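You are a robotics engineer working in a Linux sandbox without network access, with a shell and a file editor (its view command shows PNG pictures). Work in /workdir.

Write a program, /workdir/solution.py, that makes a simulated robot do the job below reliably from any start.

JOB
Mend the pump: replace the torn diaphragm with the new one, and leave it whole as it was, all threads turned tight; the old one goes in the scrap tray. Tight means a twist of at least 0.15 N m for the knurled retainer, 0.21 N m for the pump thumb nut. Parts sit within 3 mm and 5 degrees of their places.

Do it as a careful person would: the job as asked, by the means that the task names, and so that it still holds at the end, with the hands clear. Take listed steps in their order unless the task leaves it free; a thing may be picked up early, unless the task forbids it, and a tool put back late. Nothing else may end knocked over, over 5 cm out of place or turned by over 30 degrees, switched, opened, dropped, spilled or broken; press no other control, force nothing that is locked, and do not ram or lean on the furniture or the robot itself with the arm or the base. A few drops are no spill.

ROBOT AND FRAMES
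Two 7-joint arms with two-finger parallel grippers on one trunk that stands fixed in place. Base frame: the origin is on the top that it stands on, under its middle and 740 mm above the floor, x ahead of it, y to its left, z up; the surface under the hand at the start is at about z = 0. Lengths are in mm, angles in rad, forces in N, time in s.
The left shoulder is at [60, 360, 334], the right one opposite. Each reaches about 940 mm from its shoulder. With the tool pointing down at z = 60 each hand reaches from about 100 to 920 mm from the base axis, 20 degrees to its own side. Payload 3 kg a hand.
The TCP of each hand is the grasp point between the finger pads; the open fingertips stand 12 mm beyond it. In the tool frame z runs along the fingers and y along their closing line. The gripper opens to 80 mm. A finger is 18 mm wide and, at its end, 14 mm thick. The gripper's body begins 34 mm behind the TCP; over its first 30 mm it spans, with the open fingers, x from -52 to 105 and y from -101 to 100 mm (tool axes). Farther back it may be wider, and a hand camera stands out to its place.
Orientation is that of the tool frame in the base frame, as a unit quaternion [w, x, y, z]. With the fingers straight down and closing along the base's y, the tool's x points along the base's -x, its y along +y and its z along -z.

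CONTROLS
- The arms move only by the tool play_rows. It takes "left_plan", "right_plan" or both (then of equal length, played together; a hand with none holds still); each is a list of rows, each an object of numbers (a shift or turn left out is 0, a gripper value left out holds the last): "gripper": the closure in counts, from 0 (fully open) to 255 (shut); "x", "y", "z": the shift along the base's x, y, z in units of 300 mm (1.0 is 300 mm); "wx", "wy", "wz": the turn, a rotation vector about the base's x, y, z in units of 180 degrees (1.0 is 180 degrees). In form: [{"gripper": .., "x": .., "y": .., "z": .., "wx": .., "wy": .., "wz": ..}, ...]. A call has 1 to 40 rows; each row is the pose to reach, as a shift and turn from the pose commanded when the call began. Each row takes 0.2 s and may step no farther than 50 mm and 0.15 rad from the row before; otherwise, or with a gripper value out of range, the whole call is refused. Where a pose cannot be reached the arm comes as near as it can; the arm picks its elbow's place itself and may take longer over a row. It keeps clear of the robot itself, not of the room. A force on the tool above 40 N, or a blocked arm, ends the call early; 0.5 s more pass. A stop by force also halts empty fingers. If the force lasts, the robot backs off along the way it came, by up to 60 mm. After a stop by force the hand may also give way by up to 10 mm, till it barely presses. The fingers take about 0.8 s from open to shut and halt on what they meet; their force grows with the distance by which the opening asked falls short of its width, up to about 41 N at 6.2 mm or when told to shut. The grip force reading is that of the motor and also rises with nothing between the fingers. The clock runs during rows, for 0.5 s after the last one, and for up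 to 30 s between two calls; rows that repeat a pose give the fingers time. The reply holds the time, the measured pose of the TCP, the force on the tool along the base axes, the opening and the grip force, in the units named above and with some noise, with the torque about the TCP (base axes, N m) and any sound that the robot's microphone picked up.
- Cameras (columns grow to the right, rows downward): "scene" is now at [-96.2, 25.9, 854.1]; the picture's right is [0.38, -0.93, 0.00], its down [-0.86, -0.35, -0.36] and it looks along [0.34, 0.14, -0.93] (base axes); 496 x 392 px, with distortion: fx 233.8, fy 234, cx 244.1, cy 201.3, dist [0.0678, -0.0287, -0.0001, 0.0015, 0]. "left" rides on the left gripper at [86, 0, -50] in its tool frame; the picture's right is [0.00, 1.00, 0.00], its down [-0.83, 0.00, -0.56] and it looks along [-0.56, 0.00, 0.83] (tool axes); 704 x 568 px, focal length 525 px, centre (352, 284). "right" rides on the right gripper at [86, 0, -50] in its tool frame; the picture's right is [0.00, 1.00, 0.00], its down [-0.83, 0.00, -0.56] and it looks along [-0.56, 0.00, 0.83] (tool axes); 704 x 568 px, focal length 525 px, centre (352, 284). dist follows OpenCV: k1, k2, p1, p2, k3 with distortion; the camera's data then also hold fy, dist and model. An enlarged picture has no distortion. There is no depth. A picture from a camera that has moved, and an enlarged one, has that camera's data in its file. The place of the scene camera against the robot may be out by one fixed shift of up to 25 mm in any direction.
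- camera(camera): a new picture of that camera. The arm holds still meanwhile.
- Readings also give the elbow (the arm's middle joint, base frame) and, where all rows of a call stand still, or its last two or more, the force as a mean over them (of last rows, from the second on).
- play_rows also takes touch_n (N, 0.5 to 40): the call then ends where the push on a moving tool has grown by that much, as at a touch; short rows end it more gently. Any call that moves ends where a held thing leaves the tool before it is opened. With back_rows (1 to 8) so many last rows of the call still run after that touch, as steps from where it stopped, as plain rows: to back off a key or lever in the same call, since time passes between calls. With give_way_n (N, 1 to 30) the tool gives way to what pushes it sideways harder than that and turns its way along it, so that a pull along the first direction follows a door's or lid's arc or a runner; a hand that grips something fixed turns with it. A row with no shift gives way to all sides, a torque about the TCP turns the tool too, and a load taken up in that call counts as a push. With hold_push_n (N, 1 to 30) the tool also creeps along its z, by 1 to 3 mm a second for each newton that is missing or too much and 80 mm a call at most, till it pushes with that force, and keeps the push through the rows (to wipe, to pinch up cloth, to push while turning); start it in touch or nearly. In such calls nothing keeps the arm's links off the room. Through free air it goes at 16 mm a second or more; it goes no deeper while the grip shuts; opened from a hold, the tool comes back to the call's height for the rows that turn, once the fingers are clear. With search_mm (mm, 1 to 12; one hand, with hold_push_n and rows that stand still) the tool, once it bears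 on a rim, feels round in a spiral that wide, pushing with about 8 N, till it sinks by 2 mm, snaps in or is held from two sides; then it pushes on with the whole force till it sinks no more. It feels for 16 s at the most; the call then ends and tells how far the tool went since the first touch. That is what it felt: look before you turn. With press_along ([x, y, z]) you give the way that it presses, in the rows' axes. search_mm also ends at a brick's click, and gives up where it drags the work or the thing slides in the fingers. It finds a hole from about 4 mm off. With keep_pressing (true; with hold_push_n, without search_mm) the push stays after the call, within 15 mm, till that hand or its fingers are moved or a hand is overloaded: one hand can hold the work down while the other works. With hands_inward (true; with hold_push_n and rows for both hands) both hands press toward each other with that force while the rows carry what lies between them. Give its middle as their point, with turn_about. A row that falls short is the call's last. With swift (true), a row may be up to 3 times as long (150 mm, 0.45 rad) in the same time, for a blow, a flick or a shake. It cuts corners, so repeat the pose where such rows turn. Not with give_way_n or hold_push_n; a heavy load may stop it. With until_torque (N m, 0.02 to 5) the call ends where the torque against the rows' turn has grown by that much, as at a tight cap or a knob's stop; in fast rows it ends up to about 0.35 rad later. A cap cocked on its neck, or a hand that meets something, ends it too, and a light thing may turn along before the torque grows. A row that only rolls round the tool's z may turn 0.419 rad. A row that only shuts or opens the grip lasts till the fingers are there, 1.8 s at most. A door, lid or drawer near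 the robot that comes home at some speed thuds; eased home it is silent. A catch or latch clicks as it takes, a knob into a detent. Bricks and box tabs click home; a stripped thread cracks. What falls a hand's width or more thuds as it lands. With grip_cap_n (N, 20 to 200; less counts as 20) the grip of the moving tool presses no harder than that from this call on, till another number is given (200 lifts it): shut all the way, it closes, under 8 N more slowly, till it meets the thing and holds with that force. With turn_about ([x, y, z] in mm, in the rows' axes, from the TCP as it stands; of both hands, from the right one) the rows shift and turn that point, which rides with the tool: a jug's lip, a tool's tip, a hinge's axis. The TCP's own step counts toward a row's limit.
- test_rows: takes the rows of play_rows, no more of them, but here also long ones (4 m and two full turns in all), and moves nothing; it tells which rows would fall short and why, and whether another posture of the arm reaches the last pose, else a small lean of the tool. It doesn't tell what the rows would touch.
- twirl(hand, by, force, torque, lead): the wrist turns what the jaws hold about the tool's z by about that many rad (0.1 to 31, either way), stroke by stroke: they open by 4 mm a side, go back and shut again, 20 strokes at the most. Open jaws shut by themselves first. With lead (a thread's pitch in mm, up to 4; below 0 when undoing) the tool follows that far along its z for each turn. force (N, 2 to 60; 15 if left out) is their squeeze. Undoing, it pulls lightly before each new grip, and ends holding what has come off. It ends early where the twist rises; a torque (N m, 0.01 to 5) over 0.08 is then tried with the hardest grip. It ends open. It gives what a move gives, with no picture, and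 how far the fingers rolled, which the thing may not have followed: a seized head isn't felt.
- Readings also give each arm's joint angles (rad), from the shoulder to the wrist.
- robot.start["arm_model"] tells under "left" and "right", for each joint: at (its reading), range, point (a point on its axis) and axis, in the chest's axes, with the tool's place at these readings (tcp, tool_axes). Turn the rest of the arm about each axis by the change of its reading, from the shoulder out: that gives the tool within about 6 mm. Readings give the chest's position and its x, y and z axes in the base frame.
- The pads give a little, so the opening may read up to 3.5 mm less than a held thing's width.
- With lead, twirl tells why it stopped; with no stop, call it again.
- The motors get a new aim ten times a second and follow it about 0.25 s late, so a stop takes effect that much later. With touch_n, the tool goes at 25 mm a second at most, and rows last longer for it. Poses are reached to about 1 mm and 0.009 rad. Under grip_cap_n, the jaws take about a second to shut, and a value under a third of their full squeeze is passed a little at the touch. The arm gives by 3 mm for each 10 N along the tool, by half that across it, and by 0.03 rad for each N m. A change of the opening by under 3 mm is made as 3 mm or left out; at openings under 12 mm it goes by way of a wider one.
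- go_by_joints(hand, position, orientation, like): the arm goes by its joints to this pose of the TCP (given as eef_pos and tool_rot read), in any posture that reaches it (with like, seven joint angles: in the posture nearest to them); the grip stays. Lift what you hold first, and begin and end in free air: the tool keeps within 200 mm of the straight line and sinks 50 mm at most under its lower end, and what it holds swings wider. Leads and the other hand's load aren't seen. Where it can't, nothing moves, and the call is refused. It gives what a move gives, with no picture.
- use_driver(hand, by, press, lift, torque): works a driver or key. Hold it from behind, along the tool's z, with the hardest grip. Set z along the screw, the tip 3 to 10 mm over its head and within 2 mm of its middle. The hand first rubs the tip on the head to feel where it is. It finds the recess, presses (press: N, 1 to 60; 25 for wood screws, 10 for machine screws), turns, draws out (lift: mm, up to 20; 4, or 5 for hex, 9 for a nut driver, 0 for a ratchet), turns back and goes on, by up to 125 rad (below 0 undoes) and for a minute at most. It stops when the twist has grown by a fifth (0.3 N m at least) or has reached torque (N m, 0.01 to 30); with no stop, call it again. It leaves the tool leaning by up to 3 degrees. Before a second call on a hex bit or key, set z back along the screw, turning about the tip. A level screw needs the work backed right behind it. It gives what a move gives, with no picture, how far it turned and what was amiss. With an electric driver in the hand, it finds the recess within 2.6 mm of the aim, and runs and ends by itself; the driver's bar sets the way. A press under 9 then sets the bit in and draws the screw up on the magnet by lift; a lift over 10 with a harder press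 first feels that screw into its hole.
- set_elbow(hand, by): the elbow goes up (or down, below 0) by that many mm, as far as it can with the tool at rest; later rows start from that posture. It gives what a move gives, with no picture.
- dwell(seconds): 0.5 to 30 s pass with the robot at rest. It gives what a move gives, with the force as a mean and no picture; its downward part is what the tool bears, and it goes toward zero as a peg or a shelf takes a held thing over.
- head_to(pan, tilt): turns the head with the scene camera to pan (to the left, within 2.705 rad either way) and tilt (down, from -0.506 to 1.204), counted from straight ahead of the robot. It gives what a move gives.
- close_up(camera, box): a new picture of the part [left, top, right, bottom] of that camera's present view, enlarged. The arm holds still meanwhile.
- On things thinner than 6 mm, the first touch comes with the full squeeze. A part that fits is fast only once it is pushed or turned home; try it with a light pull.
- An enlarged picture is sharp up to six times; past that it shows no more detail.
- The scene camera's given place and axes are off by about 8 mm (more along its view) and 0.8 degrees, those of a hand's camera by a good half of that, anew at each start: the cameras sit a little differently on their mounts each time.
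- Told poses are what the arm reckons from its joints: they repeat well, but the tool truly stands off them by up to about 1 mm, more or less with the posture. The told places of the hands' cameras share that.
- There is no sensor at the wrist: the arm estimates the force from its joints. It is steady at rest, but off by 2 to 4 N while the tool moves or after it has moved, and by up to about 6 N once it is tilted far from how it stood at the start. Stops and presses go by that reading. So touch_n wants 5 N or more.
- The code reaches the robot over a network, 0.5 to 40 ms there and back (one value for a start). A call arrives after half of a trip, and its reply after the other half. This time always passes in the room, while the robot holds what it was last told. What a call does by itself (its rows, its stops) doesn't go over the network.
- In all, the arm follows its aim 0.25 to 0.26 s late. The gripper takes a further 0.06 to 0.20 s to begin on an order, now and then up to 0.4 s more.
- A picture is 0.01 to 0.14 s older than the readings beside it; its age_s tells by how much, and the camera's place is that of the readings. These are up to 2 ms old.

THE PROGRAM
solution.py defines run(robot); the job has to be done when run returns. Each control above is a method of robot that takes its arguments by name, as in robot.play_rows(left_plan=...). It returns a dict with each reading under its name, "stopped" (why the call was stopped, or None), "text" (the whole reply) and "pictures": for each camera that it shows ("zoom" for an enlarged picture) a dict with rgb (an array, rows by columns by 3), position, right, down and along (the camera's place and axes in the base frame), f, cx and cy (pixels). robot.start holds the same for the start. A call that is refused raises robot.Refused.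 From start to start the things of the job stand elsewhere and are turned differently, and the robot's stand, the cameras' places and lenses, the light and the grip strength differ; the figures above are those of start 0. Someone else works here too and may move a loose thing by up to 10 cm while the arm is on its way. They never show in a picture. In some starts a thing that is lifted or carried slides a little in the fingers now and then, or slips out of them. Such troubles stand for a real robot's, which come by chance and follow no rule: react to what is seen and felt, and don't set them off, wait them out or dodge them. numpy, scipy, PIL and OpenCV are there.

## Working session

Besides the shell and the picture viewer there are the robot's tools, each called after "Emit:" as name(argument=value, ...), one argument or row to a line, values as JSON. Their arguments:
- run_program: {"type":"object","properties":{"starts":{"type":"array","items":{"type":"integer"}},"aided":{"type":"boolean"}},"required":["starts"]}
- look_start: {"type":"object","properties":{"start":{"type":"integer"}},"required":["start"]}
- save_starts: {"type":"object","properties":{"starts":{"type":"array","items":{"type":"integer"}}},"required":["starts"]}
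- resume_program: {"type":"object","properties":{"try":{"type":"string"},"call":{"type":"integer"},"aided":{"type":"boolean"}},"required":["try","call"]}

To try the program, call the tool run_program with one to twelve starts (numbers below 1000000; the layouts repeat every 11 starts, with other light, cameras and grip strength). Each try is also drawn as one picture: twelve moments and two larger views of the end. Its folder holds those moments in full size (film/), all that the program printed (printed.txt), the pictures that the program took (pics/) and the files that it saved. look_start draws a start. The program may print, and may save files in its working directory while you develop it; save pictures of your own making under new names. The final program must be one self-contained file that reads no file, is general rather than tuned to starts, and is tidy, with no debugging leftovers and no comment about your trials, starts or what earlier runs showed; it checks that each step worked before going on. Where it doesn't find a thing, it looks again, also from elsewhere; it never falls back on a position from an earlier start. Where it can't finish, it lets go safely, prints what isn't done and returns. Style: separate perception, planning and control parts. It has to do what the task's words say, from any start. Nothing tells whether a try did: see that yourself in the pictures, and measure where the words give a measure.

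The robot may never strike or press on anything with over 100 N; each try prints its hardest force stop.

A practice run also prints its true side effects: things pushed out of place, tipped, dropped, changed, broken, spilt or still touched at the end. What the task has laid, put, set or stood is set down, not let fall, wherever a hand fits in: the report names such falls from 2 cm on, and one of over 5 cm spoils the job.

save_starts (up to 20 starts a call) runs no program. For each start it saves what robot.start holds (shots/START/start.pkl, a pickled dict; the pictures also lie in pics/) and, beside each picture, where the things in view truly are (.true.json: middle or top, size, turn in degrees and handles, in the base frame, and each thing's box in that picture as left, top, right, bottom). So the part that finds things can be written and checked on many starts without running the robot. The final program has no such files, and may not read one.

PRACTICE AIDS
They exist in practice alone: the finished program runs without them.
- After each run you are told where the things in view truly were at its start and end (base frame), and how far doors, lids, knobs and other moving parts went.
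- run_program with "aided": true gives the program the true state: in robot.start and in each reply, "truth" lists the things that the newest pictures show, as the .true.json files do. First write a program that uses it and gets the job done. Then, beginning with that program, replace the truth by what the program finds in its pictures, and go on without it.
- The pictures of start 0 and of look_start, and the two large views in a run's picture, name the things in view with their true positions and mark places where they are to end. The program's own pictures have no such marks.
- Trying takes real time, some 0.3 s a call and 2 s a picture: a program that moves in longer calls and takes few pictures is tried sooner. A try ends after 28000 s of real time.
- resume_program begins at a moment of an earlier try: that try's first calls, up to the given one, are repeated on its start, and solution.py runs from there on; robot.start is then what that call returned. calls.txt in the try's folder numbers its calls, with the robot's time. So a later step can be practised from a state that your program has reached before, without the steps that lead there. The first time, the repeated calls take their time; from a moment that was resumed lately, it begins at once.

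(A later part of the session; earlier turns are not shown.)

```bash
cd /workdir; ls; wc -l src/*
```

```text
dev
pics
runs
shots
solution.py
src
start0
  145 src/a_geom.py
  245 src/b_parts.py
  422 src/c_percept.py
  325 src/d_plan.py
  323 src/e_control.py
  538 src/f_job.py
 1998 total
```

```bash
cd /workdir; cat src/f_job.py
```

```text
# --------------------------------------------------------------------------------------------
# The job
#
# The pump stands too near the left arm's base for a hand to work on it, so the right hand wheels
# it out first and puts it back at the end.  Only the left hand reaches the spares board.
# --------------------------------------------------------------------------------------------

def persist(action, recovery=None, attempts=8):
    """Do something; after trouble, set things right and do it again."""
    for attempt in range(attempts):
        try:
            if attempt and recovery:
                recovery()
            return action()
        except Trouble as trouble:
            print(f"Trouble: {trouble}.")
    raise Lost("that went wrong too often")


class Job:
    RESTS = {"left": level((330, 610), 380, -2.54), "right": level((400, -430), 330, np.pi)}
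    SURVEYS = [level((470, -130), 400, np.pi), looking_at((300, -120), 490), looking_at((250, 170), 490)]
    PUMP_AREA, TRAY_AREA = level((180, 220), 0, -1.57), level((160, -110))
    BOARD_AREA, BOARD_LOOKOUT = level((200, 490), SPARE_HEIGHT), level((330, 610), 330, 0.79)
    BOARD_LEVELS = (SPARE_HEIGHT, BOARD_TOP, 0)
    HUB, CROSSING = (225, 45), level((400, 250), 340, np.pi)
    HAND_OVER_ROOM, TUMBLING_ROOM = ring(48, 4, 25), ring(75, 4, 25)

    def __init__(self, robot):
        self.left, self.right = Arm(robot, "left"), Arm(robot, "right")
        self.nuts = [make_nut(x) for x in (STUD_X, -STUD_X)]
        self.covers = self.nuts + make_plates() + [make_retainer()]
        self.torn = make_diaphragm("torn diaphragm", BROWN, self.nuts[0])
        self.spare = make_diaphragm("new diaphragm", GREY, self.nuts[0])
        self.pump, self.tray = Pump(self.covers + [self.torn]), make_tray()
        self.floor = Floor()
        self.lying, self.obstacles, self.surveys, self.tried = [], [], [], []
        self.home = self.home_view = None
        self.wheeled = False

    def steps(self):
        """What there is to do, in order."""
        def moving(verb, part, deliver):
            return f"{verb} the {part.name}", partial(self.transfer, self.right, part, deliver)

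        return ([("bring the pump within reach", self.bring_out)]
                + [moving("take off", part, self.park) for part in self.covers]
                + [moving("scrap", self.torn, self.scrap), ("fetch the new diaphragm", self.fetch)]
                + [moving("fit", part, self.fit) for part in [self.spare] + self.covers[::-1]]
                + [(f"check the twist of the {nut.name}", partial(self.retighten, nut))
                   for nut in self.nuts[::-1]]
                + [("put the pump back in its place", self.bring_home)])

    # Getting about and looking

    def things(self, besides=None):
        """What is known to stand on the table, without the parts at a given pose."""
        return [self.pump, self.tray] + self.obstacles + [
            part for part in self.lying
            if besides is None or distance(place_of(part.pose), place_of(besides)) > 15]

    def travel(self, arm, goal, then=(), tries=8):
        """Go to a pose from which the hand also reaches some further ones."""
        arm.unwind()
        arm.straighten()
        for route in plan_routes(self.floor, arm.path_through, arm.aim, goal)[:tries]:
            if arm.reaches(route + list(then)):
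                arm.move(route)
                arm.straighten()
                return arm.settle()
        raise Unreachable(f"the {arm.side} arm has no way to {np.round(goal[:3, 3])}")

    def has_tried(self, pose):
        """Whether a like pose was tried since a hand last took or laid something."""
        return any(distance(pose[:3, 3], other[:3, 3]) < 10 and angle_between(pose, other) < 0.2
                   for other in self.tried)

    def approach(self, arm, poses, height=HOVER, top=TRAVEL):
        """Go to hover over the first of some poses that the hand can reach and rise from; gives that pose."""
        for pose in sorted(poses, key=self.has_tried)[:24]:
            self.tried.append(pose)
            with suppress(Unreachable):
                self.travel(arm, hovering(pose, height), [pose, at_height(pose, top)], 8 if len(poses) == 1 else 3)
                return pose
        raise Trouble(f"the {arm.side} arm does not reach {np.round(poses[0][:3, 3])}")

    def view_from(self, arm, pose):
        self.travel(arm, pose)
        return arm.look()

    def views_from(self, arm, poses):
        for pose in poses:
            with suppress(Unreachable):
                yield self.view_from(arm, pose)

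    def find(self, arm, thing, guesses, radius, views=(), finder=seek):
        """Find a thing in some views, else in new ones; gives the view that shows it."""
        for view in chain(views, self.views_from(arm, plan_lookouts(self.floor, place_of(guesses[0])))):
            sighting = best_of(finder(view, thing, guess, radius) for guess in guesses)
            if sighting:
                thing.pose = sighting.pose
                return view
        raise Lost(f"the {thing.name} is nowhere to be seen")

    def expect(self, view, thing, radius=12.0, heights=()):
        """Renew the pose of a thing that should be about where it was."""
        guesses = [at_height(thing.pose, z) for z in heights] or [thing.pose]
        sighting = best_of(seek_near(view, thing, guess, radius) for guess in guesses)
        if not sighting:
            raise Trouble(f"the {thing.name} is not as expected")
        thing.pose = sighting.pose

    def measure(self, arm, thing, views):
        """Learn from several views just where a thing is, and how the camera sits."""
        mount, error, pose = arm.eye.mount, arm.eye.error, thing.pose
        for _ in range(2):
            sightings = list(filter(None, (seek_near(view, thing, pose, 25) for view in views)))
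            pose = calibrate(sightings, thing, pose[2, 3]) if sightings else pose
        if sum(bool(confirm(view, thing, pose)) for view in views) < 3:
            arm.eye.mount, arm.eye.error = mount, error
            raise Trouble(f"the views of the {thing.name} do not agree")
        thing.pose = pose

    def withdraw(self, arm):
        """Bring a hand up into free air; it keeps a part that it carries."""
        if not arm.held and arm.opening < 60:
            arm.release(arm.opening + PLAY + arm.SQUEEZE)
        if arm.folding:
            arm.move([at_height(arm.aim, max(arm.aim[2, 3], 45))], 5.0)
            if arm.folding == 1:
                arm.move([arm.pose_at(arm.FOLDED)], 35.0)
            arm.fold([share for share in (0.8, 0.6, 0.4, 0.2) if share < arm.folding] + [0.0])
        elif arm.aim[2, 3] < TRAVEL:
            arm.move([at_height(arm.aim, TRAVEL)], 15.0)

    def rest(self, arm):
        self.withdraw(arm)
        if arm is self.left and arm.aim[1, 3] < self.CROSSING[1, 3]:
            self.travel(arm, self.CROSSING)
        self.travel(arm, self.RESTS[arm.side])

    # Moving the pump

    def map_floor(self):
        self.floor = Floor()
        self.floor.note(self.surveys, [(self.pump.shape, self.home), (self.tray.shape, self.tray.pose)])

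    def survey(self):
        arm = self.right
        self.surveys = [self.view_from(arm, pose) for pose in self.SURVEYS]
        arm.eye.learn_table(self.surveys)
        view = self.find(arm, self.pump, [self.PUMP_AREA], 160, self.surveys[:0:-1], first_sight)
        if not self.wheeled:
            self.home, self.home_view = self.pump.pose, view
        self.find(arm, self.tray, [self.TRAY_AREA], 120, self.surveys[1:])
        self.map_floor()

    def wheel(self, moves):
        arm, grip = self.right, self.pump.pose @ Pump.MOTOR_GRIP
        hub, over = level(self.HUB, TRAVEL, yaw_of(grip)), at_height(grip, TRAVEL - 10)
        self.travel(arm, hub)
        for _ in range(3):
            if arm.reaches([over, grip]):
                break
            arm.raise_elbow(-60)
        arm.play([80.0])
        arm.move([over])
        arm.descend(grip, 48)
        arm.grasp(Pump.MOTOR_WIDTH)
        self.wheeled = True
        wheel_pump(arm, self.pump, moves)
        arm.move([at_height(arm.aim, TRAVEL - 10), turned(hub, yaw_of(arm.aim) - yaw_of(hub))])

    def bring_out(self):
        def attempt():
            self.survey()
            moves = plan_way_out(self.floor, self.tray, self.pump.pose)
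            if moves:
                self.wheel(moves)
            above = at_height(self.pump.pose, 230)
            self.measure(self.right, self.pump,
                         [self.view_from(self.right, turned(above, turn)) for turn in (1.2, 0, -1.2)])

        persist(partial(self.rest, self.left))
        persist(attempt, partial(self.withdraw, self.right))
        home = seek_near(self.home_view, self.pump, self.home, 20)
        tray = seek_near(self.surveys[1], self.tray, self.tray.pose, 20)
        self.home = home.pose if home else self.home
        self.tray.pose = tray.pose if tray else self.tray.pose
        self.map_floor()
        self.home_view, self.surveys = None, []

    def bring_home(self):
        def attempt():
            for tolerance in tolerances:
                self.find(arm, pump, [pump.pose], 120, [self.view_from(arm, self.SURVEYS[-1])])
                error = inverse(self.home) @ pump.pose
                if max(np.linalg.norm(place_of(error)), 60 * abs(yaw_of(error))) < tolerance:
                    return
                self.wheel(plan_way_back(pump.pose, self.home))
            raise Trouble("the pump is not back in its place")

        arm, pump, tolerances = self.right, self.pump, iter((2, 2.5, 5, 12, 20, 30))
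        persist(attempt, partial(self.withdraw, arm))

    # Moving parts

    def transfer(self, arm, part, deliver):
        def attempt():
            if part in self.pump.parts:
                self.take_off(part)
            elif part is self.torn and self.tray.holds(part.middle):
                return
            elif arm is self.left and distance(place_of(part.pose), arm.base) < 330:
                self.pick_up_close(arm, part)
            else:
                self.pick_up(arm, part)
            deliver(arm, part)

        persist(attempt, partial(self.recover, arm, part), attempts=16)

    def recover(self, arm, part):
        """End with empty fingers, knowing where the part, the pump and the tray are."""
        self.withdraw(arm)
        held = arm.held
        if held:
            self.park(arm, part)
        if arm is self.right:
            self.review_pump(part)
            if part is self.torn:
                self.find(arm, self.tray, [self.tray.pose], 120)
        if not held and part not in self.pump.parts:
            self.locate(arm, part)

    def review_pump(self, part):
        """Find the pump anew, unless something hides it, and see whether a part is on it."""
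        arm, pump = self.right, self.pump
        self.withdraw(arm)
        view = self.view_from(arm, hovering(grip_on_pump(pump, part)))
        others = pump.without(part)
        pumps = [Pump(others), Pump(others + [part])]
        sighting = best_of(seek_near(view, each, pump.pose) for each in pumps)
        if not sighting:
            lookout = self.view_from(arm, self.SURVEYS[-1])
            sighting = best_of(seek(lookout, each, pump.pose, 130) for each in pumps)
        if sighting:
            shift, pump.pose = distance(place_of(sighting.pose), place_of(pump.pose)), sighting.pose
            if shift > 15:
                raise Trouble("the pump has been moved")
        if on_pump(view, pump, part, seated=False):
            self.forget(part)
            pump.assemble(others + [part])
        elif part in pump.parts:
            part.pose = at_height(pump.seat_of(part), 0)
            pump.assemble(others)

    def forget(self, part):
        self.lying = [other for other in self.lying if other is not part]

    def suspects(self, arm, part):
        """Places at which a part may lie that has gone astray, the likeliest first."""
        def allowed(points):
            weights = np.interp(self.floor.gaps(points), (-25, -5), (0.15, 1.0))
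            for place in places:
                weights[np.linalg.norm(points[..., :2] - place, axis=-1) < 30] = 0
            return weights

        last, places = level(place_of(part.pose), 0, yaw_of(part.pose)), []
        nooks = [*carry(self.pump.pose, Pump.NOOKS)[:, :2], *(place_of(each.pose) for each in self.lying + [part])]
        nooks.sort(key=partial(distance, place_of(last)))
        for view in self.views_from(arm, plan_lookouts(self.floor, place_of(last))):
            for thing in [self.pump] + self.lying:
                view.cover(thing.shape, thing.pose)
            hint = hints(view, part, last, 330, allowed)[0]
            for place in [place_of(hint.pose)] * int(hint.support > 0.1) + nooks[:3]:
                if all(distance(place, other) > 20 for other in places):
                    places.append(place)
                    yield place
            del nooks[:3]

    def search(self, arm, part):
        """Look closely at one place after the other for a part; gives the views that show it."""
        things, best, showing = self.things(), Sighting(None, 0.5, []), None
        for place in self.suspects(arm, part):
            point = np.r_[place, heights_over(things, place, 0).max() + 12]
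            views = list(islice(self.views_from(arm, plan_close_looks(self.floor, self.pump, arm.base, point)), 3))
            sighting = seek_fallen(views, part, place, things) if len(views) > 1 else best
            if sighting.support > best.support:
                best, showing = sighting, views
            if best.support > 0.6:
                break
        if not showing:
            raise Lost(f"the {part.name} is nowhere to be seen")
        part.pose = best.pose
        return showing

    def locate(self, arm, part):
        """Find a part that has fallen or been moved, and the room round it."""
        self.forget(part)
        if arm is self.left and part.pose[1, 3] > self.CROSSING[1, 3]:
            views = [self.find(arm, part, [at_height(part.pose, z) for z in self.BOARD_LEVELS], 200)]
        else:
            views = self.search(arm, part)
        part.astray = True
        self.lying.append(part)
        self.floor.note(views, [(thing.shape, thing.pose) for thing in self.things()])

    def take_off(self, part):
        arm, pump = self.right, self.pump
        self.approach(arm, [grip_on_pump(pump, part)])
        arm.play([part.width + PLAY])
        view = arm.look()
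        self.expect(view, pump)
        if not on_pump(view, pump, part, seated=False):
            raise Trouble(f"the {part.name} is not on the pump")
        arm.descend(grip_on_pump(pump, part))
        part.pose = pump.seat_of(part)
        if part.thread:
            Spanner(arm, part, part.pose).undo()
            part.pose = raised(arm.pose, -part.grip)
        else:
            arm.grasp(part.width)
        arm.take(part)
        pump.assemble(pump.without(part))
        self.withdraw(arm)

    def pick_up(self, arm, part):
        things = self.things(part.pose)
        grips = plan_grips(self.floor, things, arm.base, part)
        if part.astray and (not grips or self.has_tried(grips[0])
                            or assess(self.floor, things, grips[:1], part.width + PLAY)[0] < 0):
            pushes = plan_pushes(self.floor, things, arm.base, part)
            if pushes:
                self.shove(arm, part, pushes)
                raise Trouble(f"the {part.name} had to be shoved into the open")
        if not grips:
            raise Lost(f"the {part.name} lies so that no hand can grip it")
        grip = self.approach(arm, grips)
        arm.play([part.width + PLAY])
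        if not part.astray:
            grip = inverse(part.pose) @ grip
            self.expect(arm.look(), part)
            grip = part.pose @ grip
        self.lift(arm, part, grip, HOVER if part.astray else 30)

    def shove(self, arm, part, pushes):
        start = self.approach(arm, [pose for pose, _ in pushes])
        shift = next(shift for pose, shift in pushes if pose is start)
        arm.play([0.0])
        arm.descend(start, HOVER)
        arm.play(arm.path_through([shifted(arm.aim, shift)], 5.0), touch_n=12.0)
        part.pose = shifted(part.pose, (*(place_of(arm.pose) - place_of(start)), 0))
        arm.move([hovering(shifted(arm.aim, -0.05 * shift))])

    def pick_up_close(self, arm, part):
        entry = arm.pose_at(arm.STRETCHED)
        arm.play([80.0])
        self.travel(arm, entry)
        arm.fold((0.5, 1.0))
        views = [arm.look()]
        for pose in plan_close_grip(arm.base, part)[0]:
            arm.move([pose])
            views.append(arm.look())
        if arm.eye.error > 2:
            self.measure(arm, part, views)
        else:
            self.expect(views[-1], part, 30, self.BOARD_LEVELS)
        self.lift(arm, part, plan_close_grip(arm.base, part)[1], 18)

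    def lift(self, arm, part, grip, gently):
        arm.descend(grip, gently, spare=5.0 if tilt_of(part.pose) < 0.1 else 2.0)
        if arm.is_square_to(part):
            arm.grasp(part.width)
        else:
            arm.grasp(part.shape.top, part.width + 4)
        arm.take(part)
        self.forget(part)
        self.tried, part.astray = [], False
        self.withdraw(arm)

    def lay(self, arm, part, pose, resting):
        """Lower a part to where it rests at this height with the hand at this pose, and let go."""
        arm.move([raised(pose, 14)])
        arm.lower(raised(pose, -min(resting + 4, table_gap(pose, part.width + PLAY))))
        early = arm.pose[2, 3] - pose[2, 3]
        if early > 11:
            self.obstacles.append(Thing("something", part.shape, part.colour, 0, pose @ arm.hold))
            part.stand = None
            raise Trouble(f"something is in the way of the {part.name}")
        part.pose = level(place_of(arm.pose @ arm.hold), resting if early > -2.5 else 0,
                          yaw_of(arm.pose @ arm.hold))
        arm.release(part.width + PLAY)
        self.lying.append(part)
        self.tried = []

    def spot_for(self, part, askew):
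        """Where to lay a part; one that is held askew needs room for the hand to lean."""
        if part.stand in self.lying and not askew and not part.stand.astray:
            return raised(part.stand.pose, part.stand.shape.top)
        stand, things = self.spare.stand, self.things()
        if stand in self.lying:
            things.append(Thing("hand-over", self.HAND_OVER_ROOM, GREY, 0, stand.pose))
        room = self.TUMBLING_ROOM if askew else self.HAND_OVER_ROOM if part is stand else part.shape
        return plan_spot(self.floor, things, part, room)

    def park(self, arm, part):
        """Lay a part aside.  One that is held too far askew is set on its edge and left to tip."""
        spot = self.spot_for(part, tilt_of(arm.hold) > 0.35)
        if arm is self.left and arm.aim[1, 3] > self.CROSSING[1, 3]:
            self.travel(arm, self.CROSSING)
        pose = self.approach(arm, plan_layings(self.floor, self.things(spot), arm.base, part, spot, arm.hold))
        self.lay(arm, part, pose, spot[2, 3])
        arm.move([raised(arm.aim, 25), hovering(pose)])
        if tilt_of(pose @ arm.hold) > 0.15:
            raise Trouble(f"the {part.name} may not stand upright yet")
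        self.expect(arm.look(), part)
        if arm is self.left:
            part.pose = turned(part.pose, yaw_of(spot) - yaw_of(part.pose))

    def scrap(self, arm, part):
        things = [thing for thing in self.things() if thing is not self.tray]
        poses = plan_scrapping(self.floor, things, arm.base, self.tray, arm.hold)
        pose = inverse(self.tray.pose) @ self.approach(arm, poses, 2 * HOVER, HOVER)
        lookout = arm.aim
        self.expect(arm.look(), self.tray)
        pose = self.tray.pose @ pose
        arm.move([raised(pose, 50), raised(pose, 14)])
        arm.lower(pose)
        part.pose = level(place_of(arm.pose @ arm.hold), TRAY_FLOOR)
        arm.release(part.width + PLAY)
        self.lying.append(part)
        arm.move([raised(pose, 50), lookout])
        view = arm.look()
        self.expect(view, self.tray)
        self.expect(view, part, 25)
        if not self.tray.holds(part.middle):
            raise Trouble(f"the {part.name} is not in the tray")

    def fetch(self):
        arm = self.left
        persist(partial(self.rest, self.right))
        view = persist(partial(self.view_from, arm, self.BOARD_LOOKOUT))
        arm.eye.learn_table([view])
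        self.find(arm, self.spare, [self.BOARD_AREA], 150, [view], first_sight)
        self.transfer(arm, self.spare, self.park)
        persist(partial(self.rest, arm))

    # Putting the pump together

    def fit(self, arm, part):
        pump, seat = self.pump, self.pump.seat_of(part)

        def entry(offset):
            return shifted(at_height(seat, part.pin), (*offset, 0)) @ inverse(arm.hold)

        for offset in np.vstack([(0, 0), circle(1.4, corners=6)[[0, 3, 1, 4, 2, 5]]]):
            if angle_between(np.eye(4), arm.hold) > 0.1 or abs(arm.hold[0, 3]) > 8:
                raise Trouble(f"the {part.name} is held askew")
            self.travel(arm, raised(entry(offset), 14))
            if part.period:
                self.see_hold(arm)
            if Spanner(arm, part, seat).start(entry(offset)) if part.thread else slip_on(arm, entry(offset)):
                break
        else:
            raise Trouble(f"the {part.name} does not go on")
        if part.thread:
            arm.held = None
            pump.assemble(pump.parts + [part])
            Spanner(arm, part, seat).do_up()
        else:
            self.push_home(arm, part, seat)
            pump.assemble(pump.parts + [part])
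        self.inspect(part)

    def see_hold(self, arm):
        hold = in_hand(arm.look(), arm.held, arm.hold)
        if hold is None or tilt_of(hold) > 0.1:
            raise Trouble(f"the {arm.held.name} has shifted in the fingers")
        arm.hold = hold

    def push_home(self, arm, part, seat):
        """Slide a part that is over its pins down to its seat, and let go."""
        arm.move([at_height(seat @ inverse(arm.hold), arm.aim[2, 3])])
        for _ in range(3):
            goal = (seat @ inverse(arm.hold))[2, 3]
            if not arm.lower(at_height(arm.aim, goal - 5), touch=12.0):
                raise Trouble(f"nothing bears the {part.name}")
            if part.period:
                self.see_hold(arm)
            short = (arm.pose @ arm.hold)[2, 3] - seat[2, 3]
            if short < (2.0 if part.period else 8.0):
                part.pose = seat
                return arm.release(part.width + PLAY)
            arm.rub(0.8)
        raise Trouble(f"the {part.name} sticks on its way down")

    def inspect(self, part):
        arm = self.right
        arm.move([raised(arm.aim, 30), hovering(grip_on_pump(self.pump, part))])
        view = arm.look()
        self.expect(view, self.pump)
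        if not on_pump(view, self.pump, part, seated=True):
            raise Trouble(f"the {part.name} does not sit in its place")

    def retighten(self, nut):
        def attempt():
            self.approach(arm, [grip_on_pump(pump, nut)])
            self.expect(arm.look(), pump)
            arm.descend(grip_on_pump(pump, nut))
            Spanner(arm, nut, pump.seat_of(nut)).do_up()
            self.inspect(nut)

        arm, pump = self.right, self.pump
        persist(attempt, partial(self.review_pump, nut), attempts=4)

    def finish(self):
        """Lay down what is still held, and bring both hands clear."""
        for arm in (self.left, self.right):
            with suppress(Trouble, Lost):
                self.withdraw(arm)
                if arm.held:
                    self.park(arm, arm.held)
            with suppress(Trouble, Lost):
                self.rest(arm)


def run(robot):
    job = Job(robot)
    steps = job.steps()
    for index, (_, step) in enumerate(steps):
        try:
            step()
        except Lost as reason:
            print(f"Giving up: {reason}.  Not done: {'; '.join(name for name, _ in steps[index:])}.")
            break
    else:
        print("The pump is mended.")
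    job.finish()
```

```bash
cd /workdir; cat src/e_control.py
```

```text
# --------------------------------------------------------------------------------------------
# Control
# --------------------------------------------------------------------------------------------

class Arm:
    """An arm with its hand and camera.

    `pose` is the hand's pose as measured, `aim` as commanded; `hold` is the pose of the `held`
    part in the hand's frame.
    """
    TOOL = frame(rotation=(np.pi, 0, 0))
    SQUEEZE = 8.0
    MIDDLE_ROLL = -0.785
    PLAIN = np.array([0.6, -0.1, 0, 2.0, 0, 1.24, MIDDLE_ROLL])
    STRETCHED = np.array([-0.9, -0.25, 0, 2.77, 0, 0.62, 0])
    FOLDED = np.array([-1.45, 0.2, 0.7, 2.63, 2.72, -0.38, 0.5])

    def __init__(self, robot, side):
        self.robot, self.side, self.base = robot, side, BASES[side]
        self.model, self.chest = robot.start["arm_model"][side], robot.start["chest position"]
        self.eye = Eye()
        self.held = self.hold = None
        self.sign = 1 if side == "right" else -1
        self.folding, self.opening_asked = 0.0, 80.0
        self._read(robot.start)
        self.aim = self.pose

    def _read(self, reply):
        tool = Rotation.from_quat(np.roll(reply[f"{self.side}_tool_rot"], -1))
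        self.pose = frame(reply[f"{self.side}_eef_pos"], tool.as_rotvec()) @ self.TOOL
        self.opening = reply[f"{self.side}_opening"]
        self.twist = reply[f"{self.side}_torque"][2]
        _, _, self.swivel, _, self.wring, _, self.roll = reply[f"{self.side}_joint angles"]

    def _order(self, control, **arguments):
        """Call a control that moves the arm; gives why it ended early, or None."""
        try:
            reply = control(**arguments)
        except self.robot.Refused as refusal:
            raise Unreachable(f"the robot refused: {refusal}") from refusal
        self._read(reply)
        return reply["stopped"] or ("out of reach" if "out of reach" in reply["text"] else None)

    def _rows(self, steps):
        rows, row, turn = [], {}, np.zeros(3)
        for step in steps:
            if np.isscalar(step):
                self.opening_asked = step
                row = dict(row, gripper=float(np.clip(255 * (1 - step / 80), 0, 255)))
            else:
                shift, turn = step[:3, 3] - self.aim[:3, 3], turn_between(self.aim, step, near=turn)
                row = dict(zip(("x", "y", "z", "wx", "wy", "wz"),
                               np.r_[shift / 300, turn / np.pi].tolist()))
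            rows.append(row)
        return {f"{self.side}_plan": rows}

    def _check_hold(self):
        if self.held and self.opening < self.opening_asked + self.SQUEEZE / 2:
            part, self.held = self.held, None
            part.pose = level(place_of(self.pose), 0, yaw_of(self.pose @ self.hold))
            raise Trouble(f"the {part.name} slipped out of the fingers")

    def look(self):
        picture = self.robot.camera(camera=self.side)["pictures"][self.side]
        return View(picture, self.eye, self.pose, self.opening)

    def play(self, steps, **options):
        """Play steps, each a pose or an opening; tells whether a stop asked for ended them."""
        end = ([self.aim] + [step for step in steps if not np.isscalar(step)])[-1]
        stop = self._order(self.robot.play_rows, **self._rows(steps), **options)
        if stop:
            end = at_height(end, self.pose[2, 3]) if "row's line" in stop else self.pose
        self.aim = end
        self._check_hold()
        if stop and "asked" not in stop:
            raise Trouble(f"the {self.side} arm did not get there: {stop}")
        return bool(stop)

    def path_through(self, poses, step=45.0, turn_step=0.14):
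        """Small steps from the aim on through some poses, turning the way that the wrist can."""
        path, start, spare = [], self.aim, self.sign * (self.roll - self.MIDDLE_ROLL)
        for end in poses:
            spare += wrapped(bearing(place_of(end) - self.base) - bearing(place_of(start) - self.base))
            turn = wrapped(yaw_of(end) - yaw_of(start), spare)
            spare -= turn
            shift, lean = end[:3, 3] - start[:3, 3], lean_of(start)
            tip = lean_of(end) - lean
            stride = step if end[2, 3] > TRAVEL - 1 else min(step, 20.0)
            count = int(np.ceil(max(np.linalg.norm(shift) / stride, 1e-6,
                                    (abs(turn) + np.linalg.norm(tip)) / turn_step)))
            path += [turned(frame(start[:3, 3] + k * shift, lean + k * tip), yaw_of(start) + k * turn)
                     for k in np.arange(1, count + 1) / count]
            start = end
        return path

    def reaches(self, poses):
        rows = self._rows(self.path_through(poses, 120.0, 0.6))
        try:
            return "every row is in reach" in self.robot.test_rows(**rows)["text"]
        except self.robot.Refused:
            return False

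    def move(self, poses, step=45.0):
        path = self.path_through(poses, step) + [poses[-1]]
        for first in range(0, len(path), 21):
            self.play(path[first:first + 21])

    def settle(self):
        """In free air, take a share of what is between aim and pose for an error of the aim."""
        self.aim = shifted(self.aim, 0.25 * (self.pose[:3, 3] - self.aim[:3, 3]))

    def _yields(self, by):
        """Push down or pull up lightly; tells whether the hand went along."""
        start = self.pose[2, 3]
        self.play([at_height(self.aim, start + by)])
        return (self.pose[2, 3] - start) / by > 0.5

    def pulls_free(self):
        return self._yields(3.0)

    def lower(self, goal, touch=7.0):
        """Go down gently, as far as to a pose at the most; tells whether something bears the hand."""
        while self.aim[2, 3] > goal[2, 3] + 0.01:
            if self.play(self.path_through([goal], 2.0)[:40], touch_n=touch) and not self._yields(-2.0):
                return True
        return self.pose[2, 3] - self.aim[2, 3] > 1.5

    def rub(self, radius):
        """Move in a small circle, so that a part that bears on a pin's tip finds its way on."""
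        centre = self.aim
        self.play([shifted(centre, (x, y, 0)) for x, y in circle(radius, corners=8)]
                  + [shifted(centre, (radius, 0, 0)), centre])

    def descend(self, grip, gently=30.0, spare=1.5):
        """Bring the open fingers round a thing, feeling the last part of the way.

        They may end `spare` mm short.
        """
        self.move([hovering(grip, gently)])
        if self.lower(grip, touch=9.0):
            if self.pose[2, 3] > grip[2, 3] + spare:
                raise Trouble("the fingers met something on their way down")
            self.play([at_height(self.aim, self.pose[2, 3] + 0.5)])

    def expect_width(self, least, most=None):
        if not least - 2.5 < self.opening < (most or least) + 2.5:
            raise Trouble(f"the fingers shut to {self.opening:.0f} mm, not {least:.0f} mm")

    def grasp(self, least, most=None):
        self.play([least - self.SQUEEZE])
        self.expect_width(least, most)

    def is_square_to(self, part):
        return abs(self.pose[:3, 1] @ part.pose[:3, 2]) < 0.1

    def take(self, part):
        """Note that the fingers hold a part; they have drawn it to the middle between them."""
        hold = inverse(self.pose) @ part.pose
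        if self.is_square_to(part):
            lean = pitch_of(hold) if tilt_of(hold) > 0.04 else 0.0
            backward = part.period > np.pi and hold[0, 0] < 0
            hold = turned(frame(hold[:3, 3] * (1, 0, 1), (0, lean, 0)), np.pi * backward)
        self.held, self.hold = part, hold

    def release(self, opening):
        self.held = None
        self.play([at_height(self.aim, self.pose[2, 3]), opening])

    def raise_elbow(self, by):
        self._order(self.robot.set_elbow, hand=self.side, by=by)

    def pose_at(self, joints):
        """The hand's pose at some joint angles."""
        model, pose = self.model, frame(self.chest)
        for point, axis, angle in zip(model["point"], model["axis"], joints - model["at"]):
            pose = pose @ frame(point, np.multiply(axis, angle)) @ frame(np.negative(point))
        axes = Rotation.from_matrix(np.transpose(model["tool_axes"]))
        return pose @ frame(model["tcp"], axes.as_rotvec()) @ self.TOOL

    def take_posture(self, joints):
        tool = self.pose_at(joints) @ self.TOOL
        turn = np.roll(Rotation.from_matrix(tool[:3, :3]).as_quat(), 1)
        stop = self._order(self.robot.go_by_joints, hand=self.side, like=joints.tolist(),
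                           position=tool[:3, 3].tolist(), orientation=turn.tolist())
        self.aim = self.pose
        self._check_hold()
        if stop:
            raise Trouble(f"the {self.side} arm did not change its posture: {stop}")

    def straighten(self):
        """Bring back an elbow that has wandered to one side."""
        if not self.held and 0.35 < abs(self.swivel) < 1.5:
            self.raise_elbow(150)

    def unwind(self):
        """Get out of a contorted posture, high over the table."""
        if abs(self.swivel) > 1.6 or abs(self.wring) > 1.9:
            joints = self.PLAIN * (self.sign, 1, 1, 1, 1, 1, 1)
            plain = self.pose_at(joints)
            up = at_height(self.aim, plain[2, 3])
            way = next(filter(self.reaches, ([up, plain], [up], [at_height(up, OVERHEAD - 20)])), None)
            if way:
                self.move(way)
                with suppress(Unreachable):
                    self.take_posture(joints)

    def fold(self, shares):
        """Go by shares of the way to a posture with the wrist turned over, for things close by."""
        for self.folding in shares:
            self.take_posture(self.STRETCHED + self.folding * (self.FOLDED - self.STRETCHED))


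class Spanner:
    """Turns a part on its thread, stroke by stroke, with the hand of an arm."""

    def __init__(self, arm, part, seat):
        self.arm, self.part, self.thread, self.seat = arm, part, part.thread, seat

    def _grip(self, turn):
        """The hand's pose on the part as it now stands, turned from where doing up begins."""
        rise = self.thread.pitch * np.clip(self.thread.length - self.thread.turns, 0, self.thread.length)
        height = max(self.part.lowest, self.seat[2, 3] + rise + self.part.grip)
        return at_height(turned(self.seat, turn), height)

    def _roll(self, start, by, lead=True, step=0.38):
        count = int(np.ceil(abs(by) / step + 1e-6))
        rise = lead * self.thread.pitch / (2 * np.pi)
        return [raised(turned(start, turn), rise * turn) for turn in by * np.arange(1, count + 1) / count]

    def _reach_round(self, grip):
        """Steps that let go of the part and bring the open fingers to another grip."""
        arm = self.arm
        turn = wrapped(yaw_of(grip) - yaw_of(arm.aim))
        start = turned(grip, -turn)
        return ([at_height(arm.aim, arm.pose[2, 3]), self.part.width + 10, start]
                + self._roll(start, turn, lead=False) + [grip])

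    def _follow(self, stroke):
        """Correct the seat by how the arm has given way in a stroke; the pump may creep."""
        x, y, _ = carry(inverse(self.arm.aim), self.arm.pose[:3, 3])
        error = self.arm.aim[:3, :2] @ ((x - y * np.sin(stroke)) / (1 - np.cos(stroke)), y)
        self.seat = shifted(self.seat, 0.4 * error)

    def _stroke(self, start, by, step=0.38, **limit):
        """Take a new grip and turn the part; gives how far the hand turned."""
        arm, grip = self.arm, self._grip(start)
        steps = self._reach_round(grip) + [self.part.width - arm.SQUEEZE]
        if limit:
            arm.play(steps)
            steps = []
        if not arm.play(steps + self._roll(grip, by, step=step), **limit) and abs(by) > 1:
            self._follow(by)
        arm.expect_width(self.part.width)
        self.thread.turns = float(np.clip(self.thread.turns - by / (2 * np.pi), 0, self.thread.length))
        return angle_between(grip, arm.pose)

    def undo(self):
        """Unscrew the part; the hand ends holding it, just off the thread."""
        thread = self.thread
        for _ in range(int((thread.turns + 4) * 2 * np.pi / thread.sweep)):
            self._stroke(-thread.sweep, thread.sweep)
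            if thread.turns < 1.2 and self.arm.pulls_free():
                thread.turns = 0.0
                return
        raise Trouble(f"the {self.part.name} does not come off")

    def start(self, entry):
        """Set the held part on the tip of its thread and turn it; tells whether it has taken."""
        arm, thread = self.arm, self.thread
        arm.move([raised(entry, 12)])
        if not arm.lower(raised(entry, -7)):
            raise Trouble(f"the {self.part.name} did not meet its thread")
        arm.rub(1.3)
        arm.lower(raised(entry, -7))
        arm.play(self._roll(arm.aim, -thread.sweep))
        if arm.pulls_free():
            arm.move([raised(arm.aim, 9)])
            return False
        thread.turns = thread.sweep / (2 * np.pi)
        return True

    def do_up(self):
        """Screw the part down till three strokes running stop at once, on more than the twist asked.

        The wrist springs back from such a stop, so a last stroke runs on till the fingers slip.
        """
        thread, start, stops = self.thread, 0.75 - self.thread.sweep / 2, 0
        while thread.turns < thread.length - 1:
            self._stroke(0, -thread.sweep)
        for margin in np.linspace(0.14, 0.02, 25):
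            turn = self._stroke(start, -1.5, until_torque=thread.torque + margin)
            stops = stops + 1 if turn < 0.5 else 0
            if stops == 3:
                self._stroke(start, -0.8, step=0.15)
                return self.arm.release(self.part.width + 10)
        raise Trouble(f"the {self.part.name} does not get tight")


def slip_on(arm, entry):
    """Lower the held part over the tips of its pins; tells whether it went."""
    arm.move([raised(entry, 12)])
    if arm.lower(raised(entry, -4)):
        arm.rub(1.0)
        if arm.lower(raised(entry, -4)):
            arm.move([raised(entry, 14)])
            return False
    return True


def wheel_pump(arm, pump, moves):
    """Lift the pump's end by the motor, which the fingers hold, and move it like a barrow."""
    path = wheeling_path(pump.pose, moves)
    hands = [raised(pose @ Pump.MOTOR_GRIP, 12) for pose in path]
    try:
        arm.move(hands[:1], 4.0)
        arm.move(hands[1:])
        arm.expect_width(Pump.MOTOR_WIDTH)
    finally:
        arm.move([at_height(arm.aim, Pump.MOTOR_GRIP[2, 3])], 4.0)
        arm.release(80)
        pump.pose = at_height(arm.aim @ inverse(Pump.MOTOR_GRIP), 0)
```

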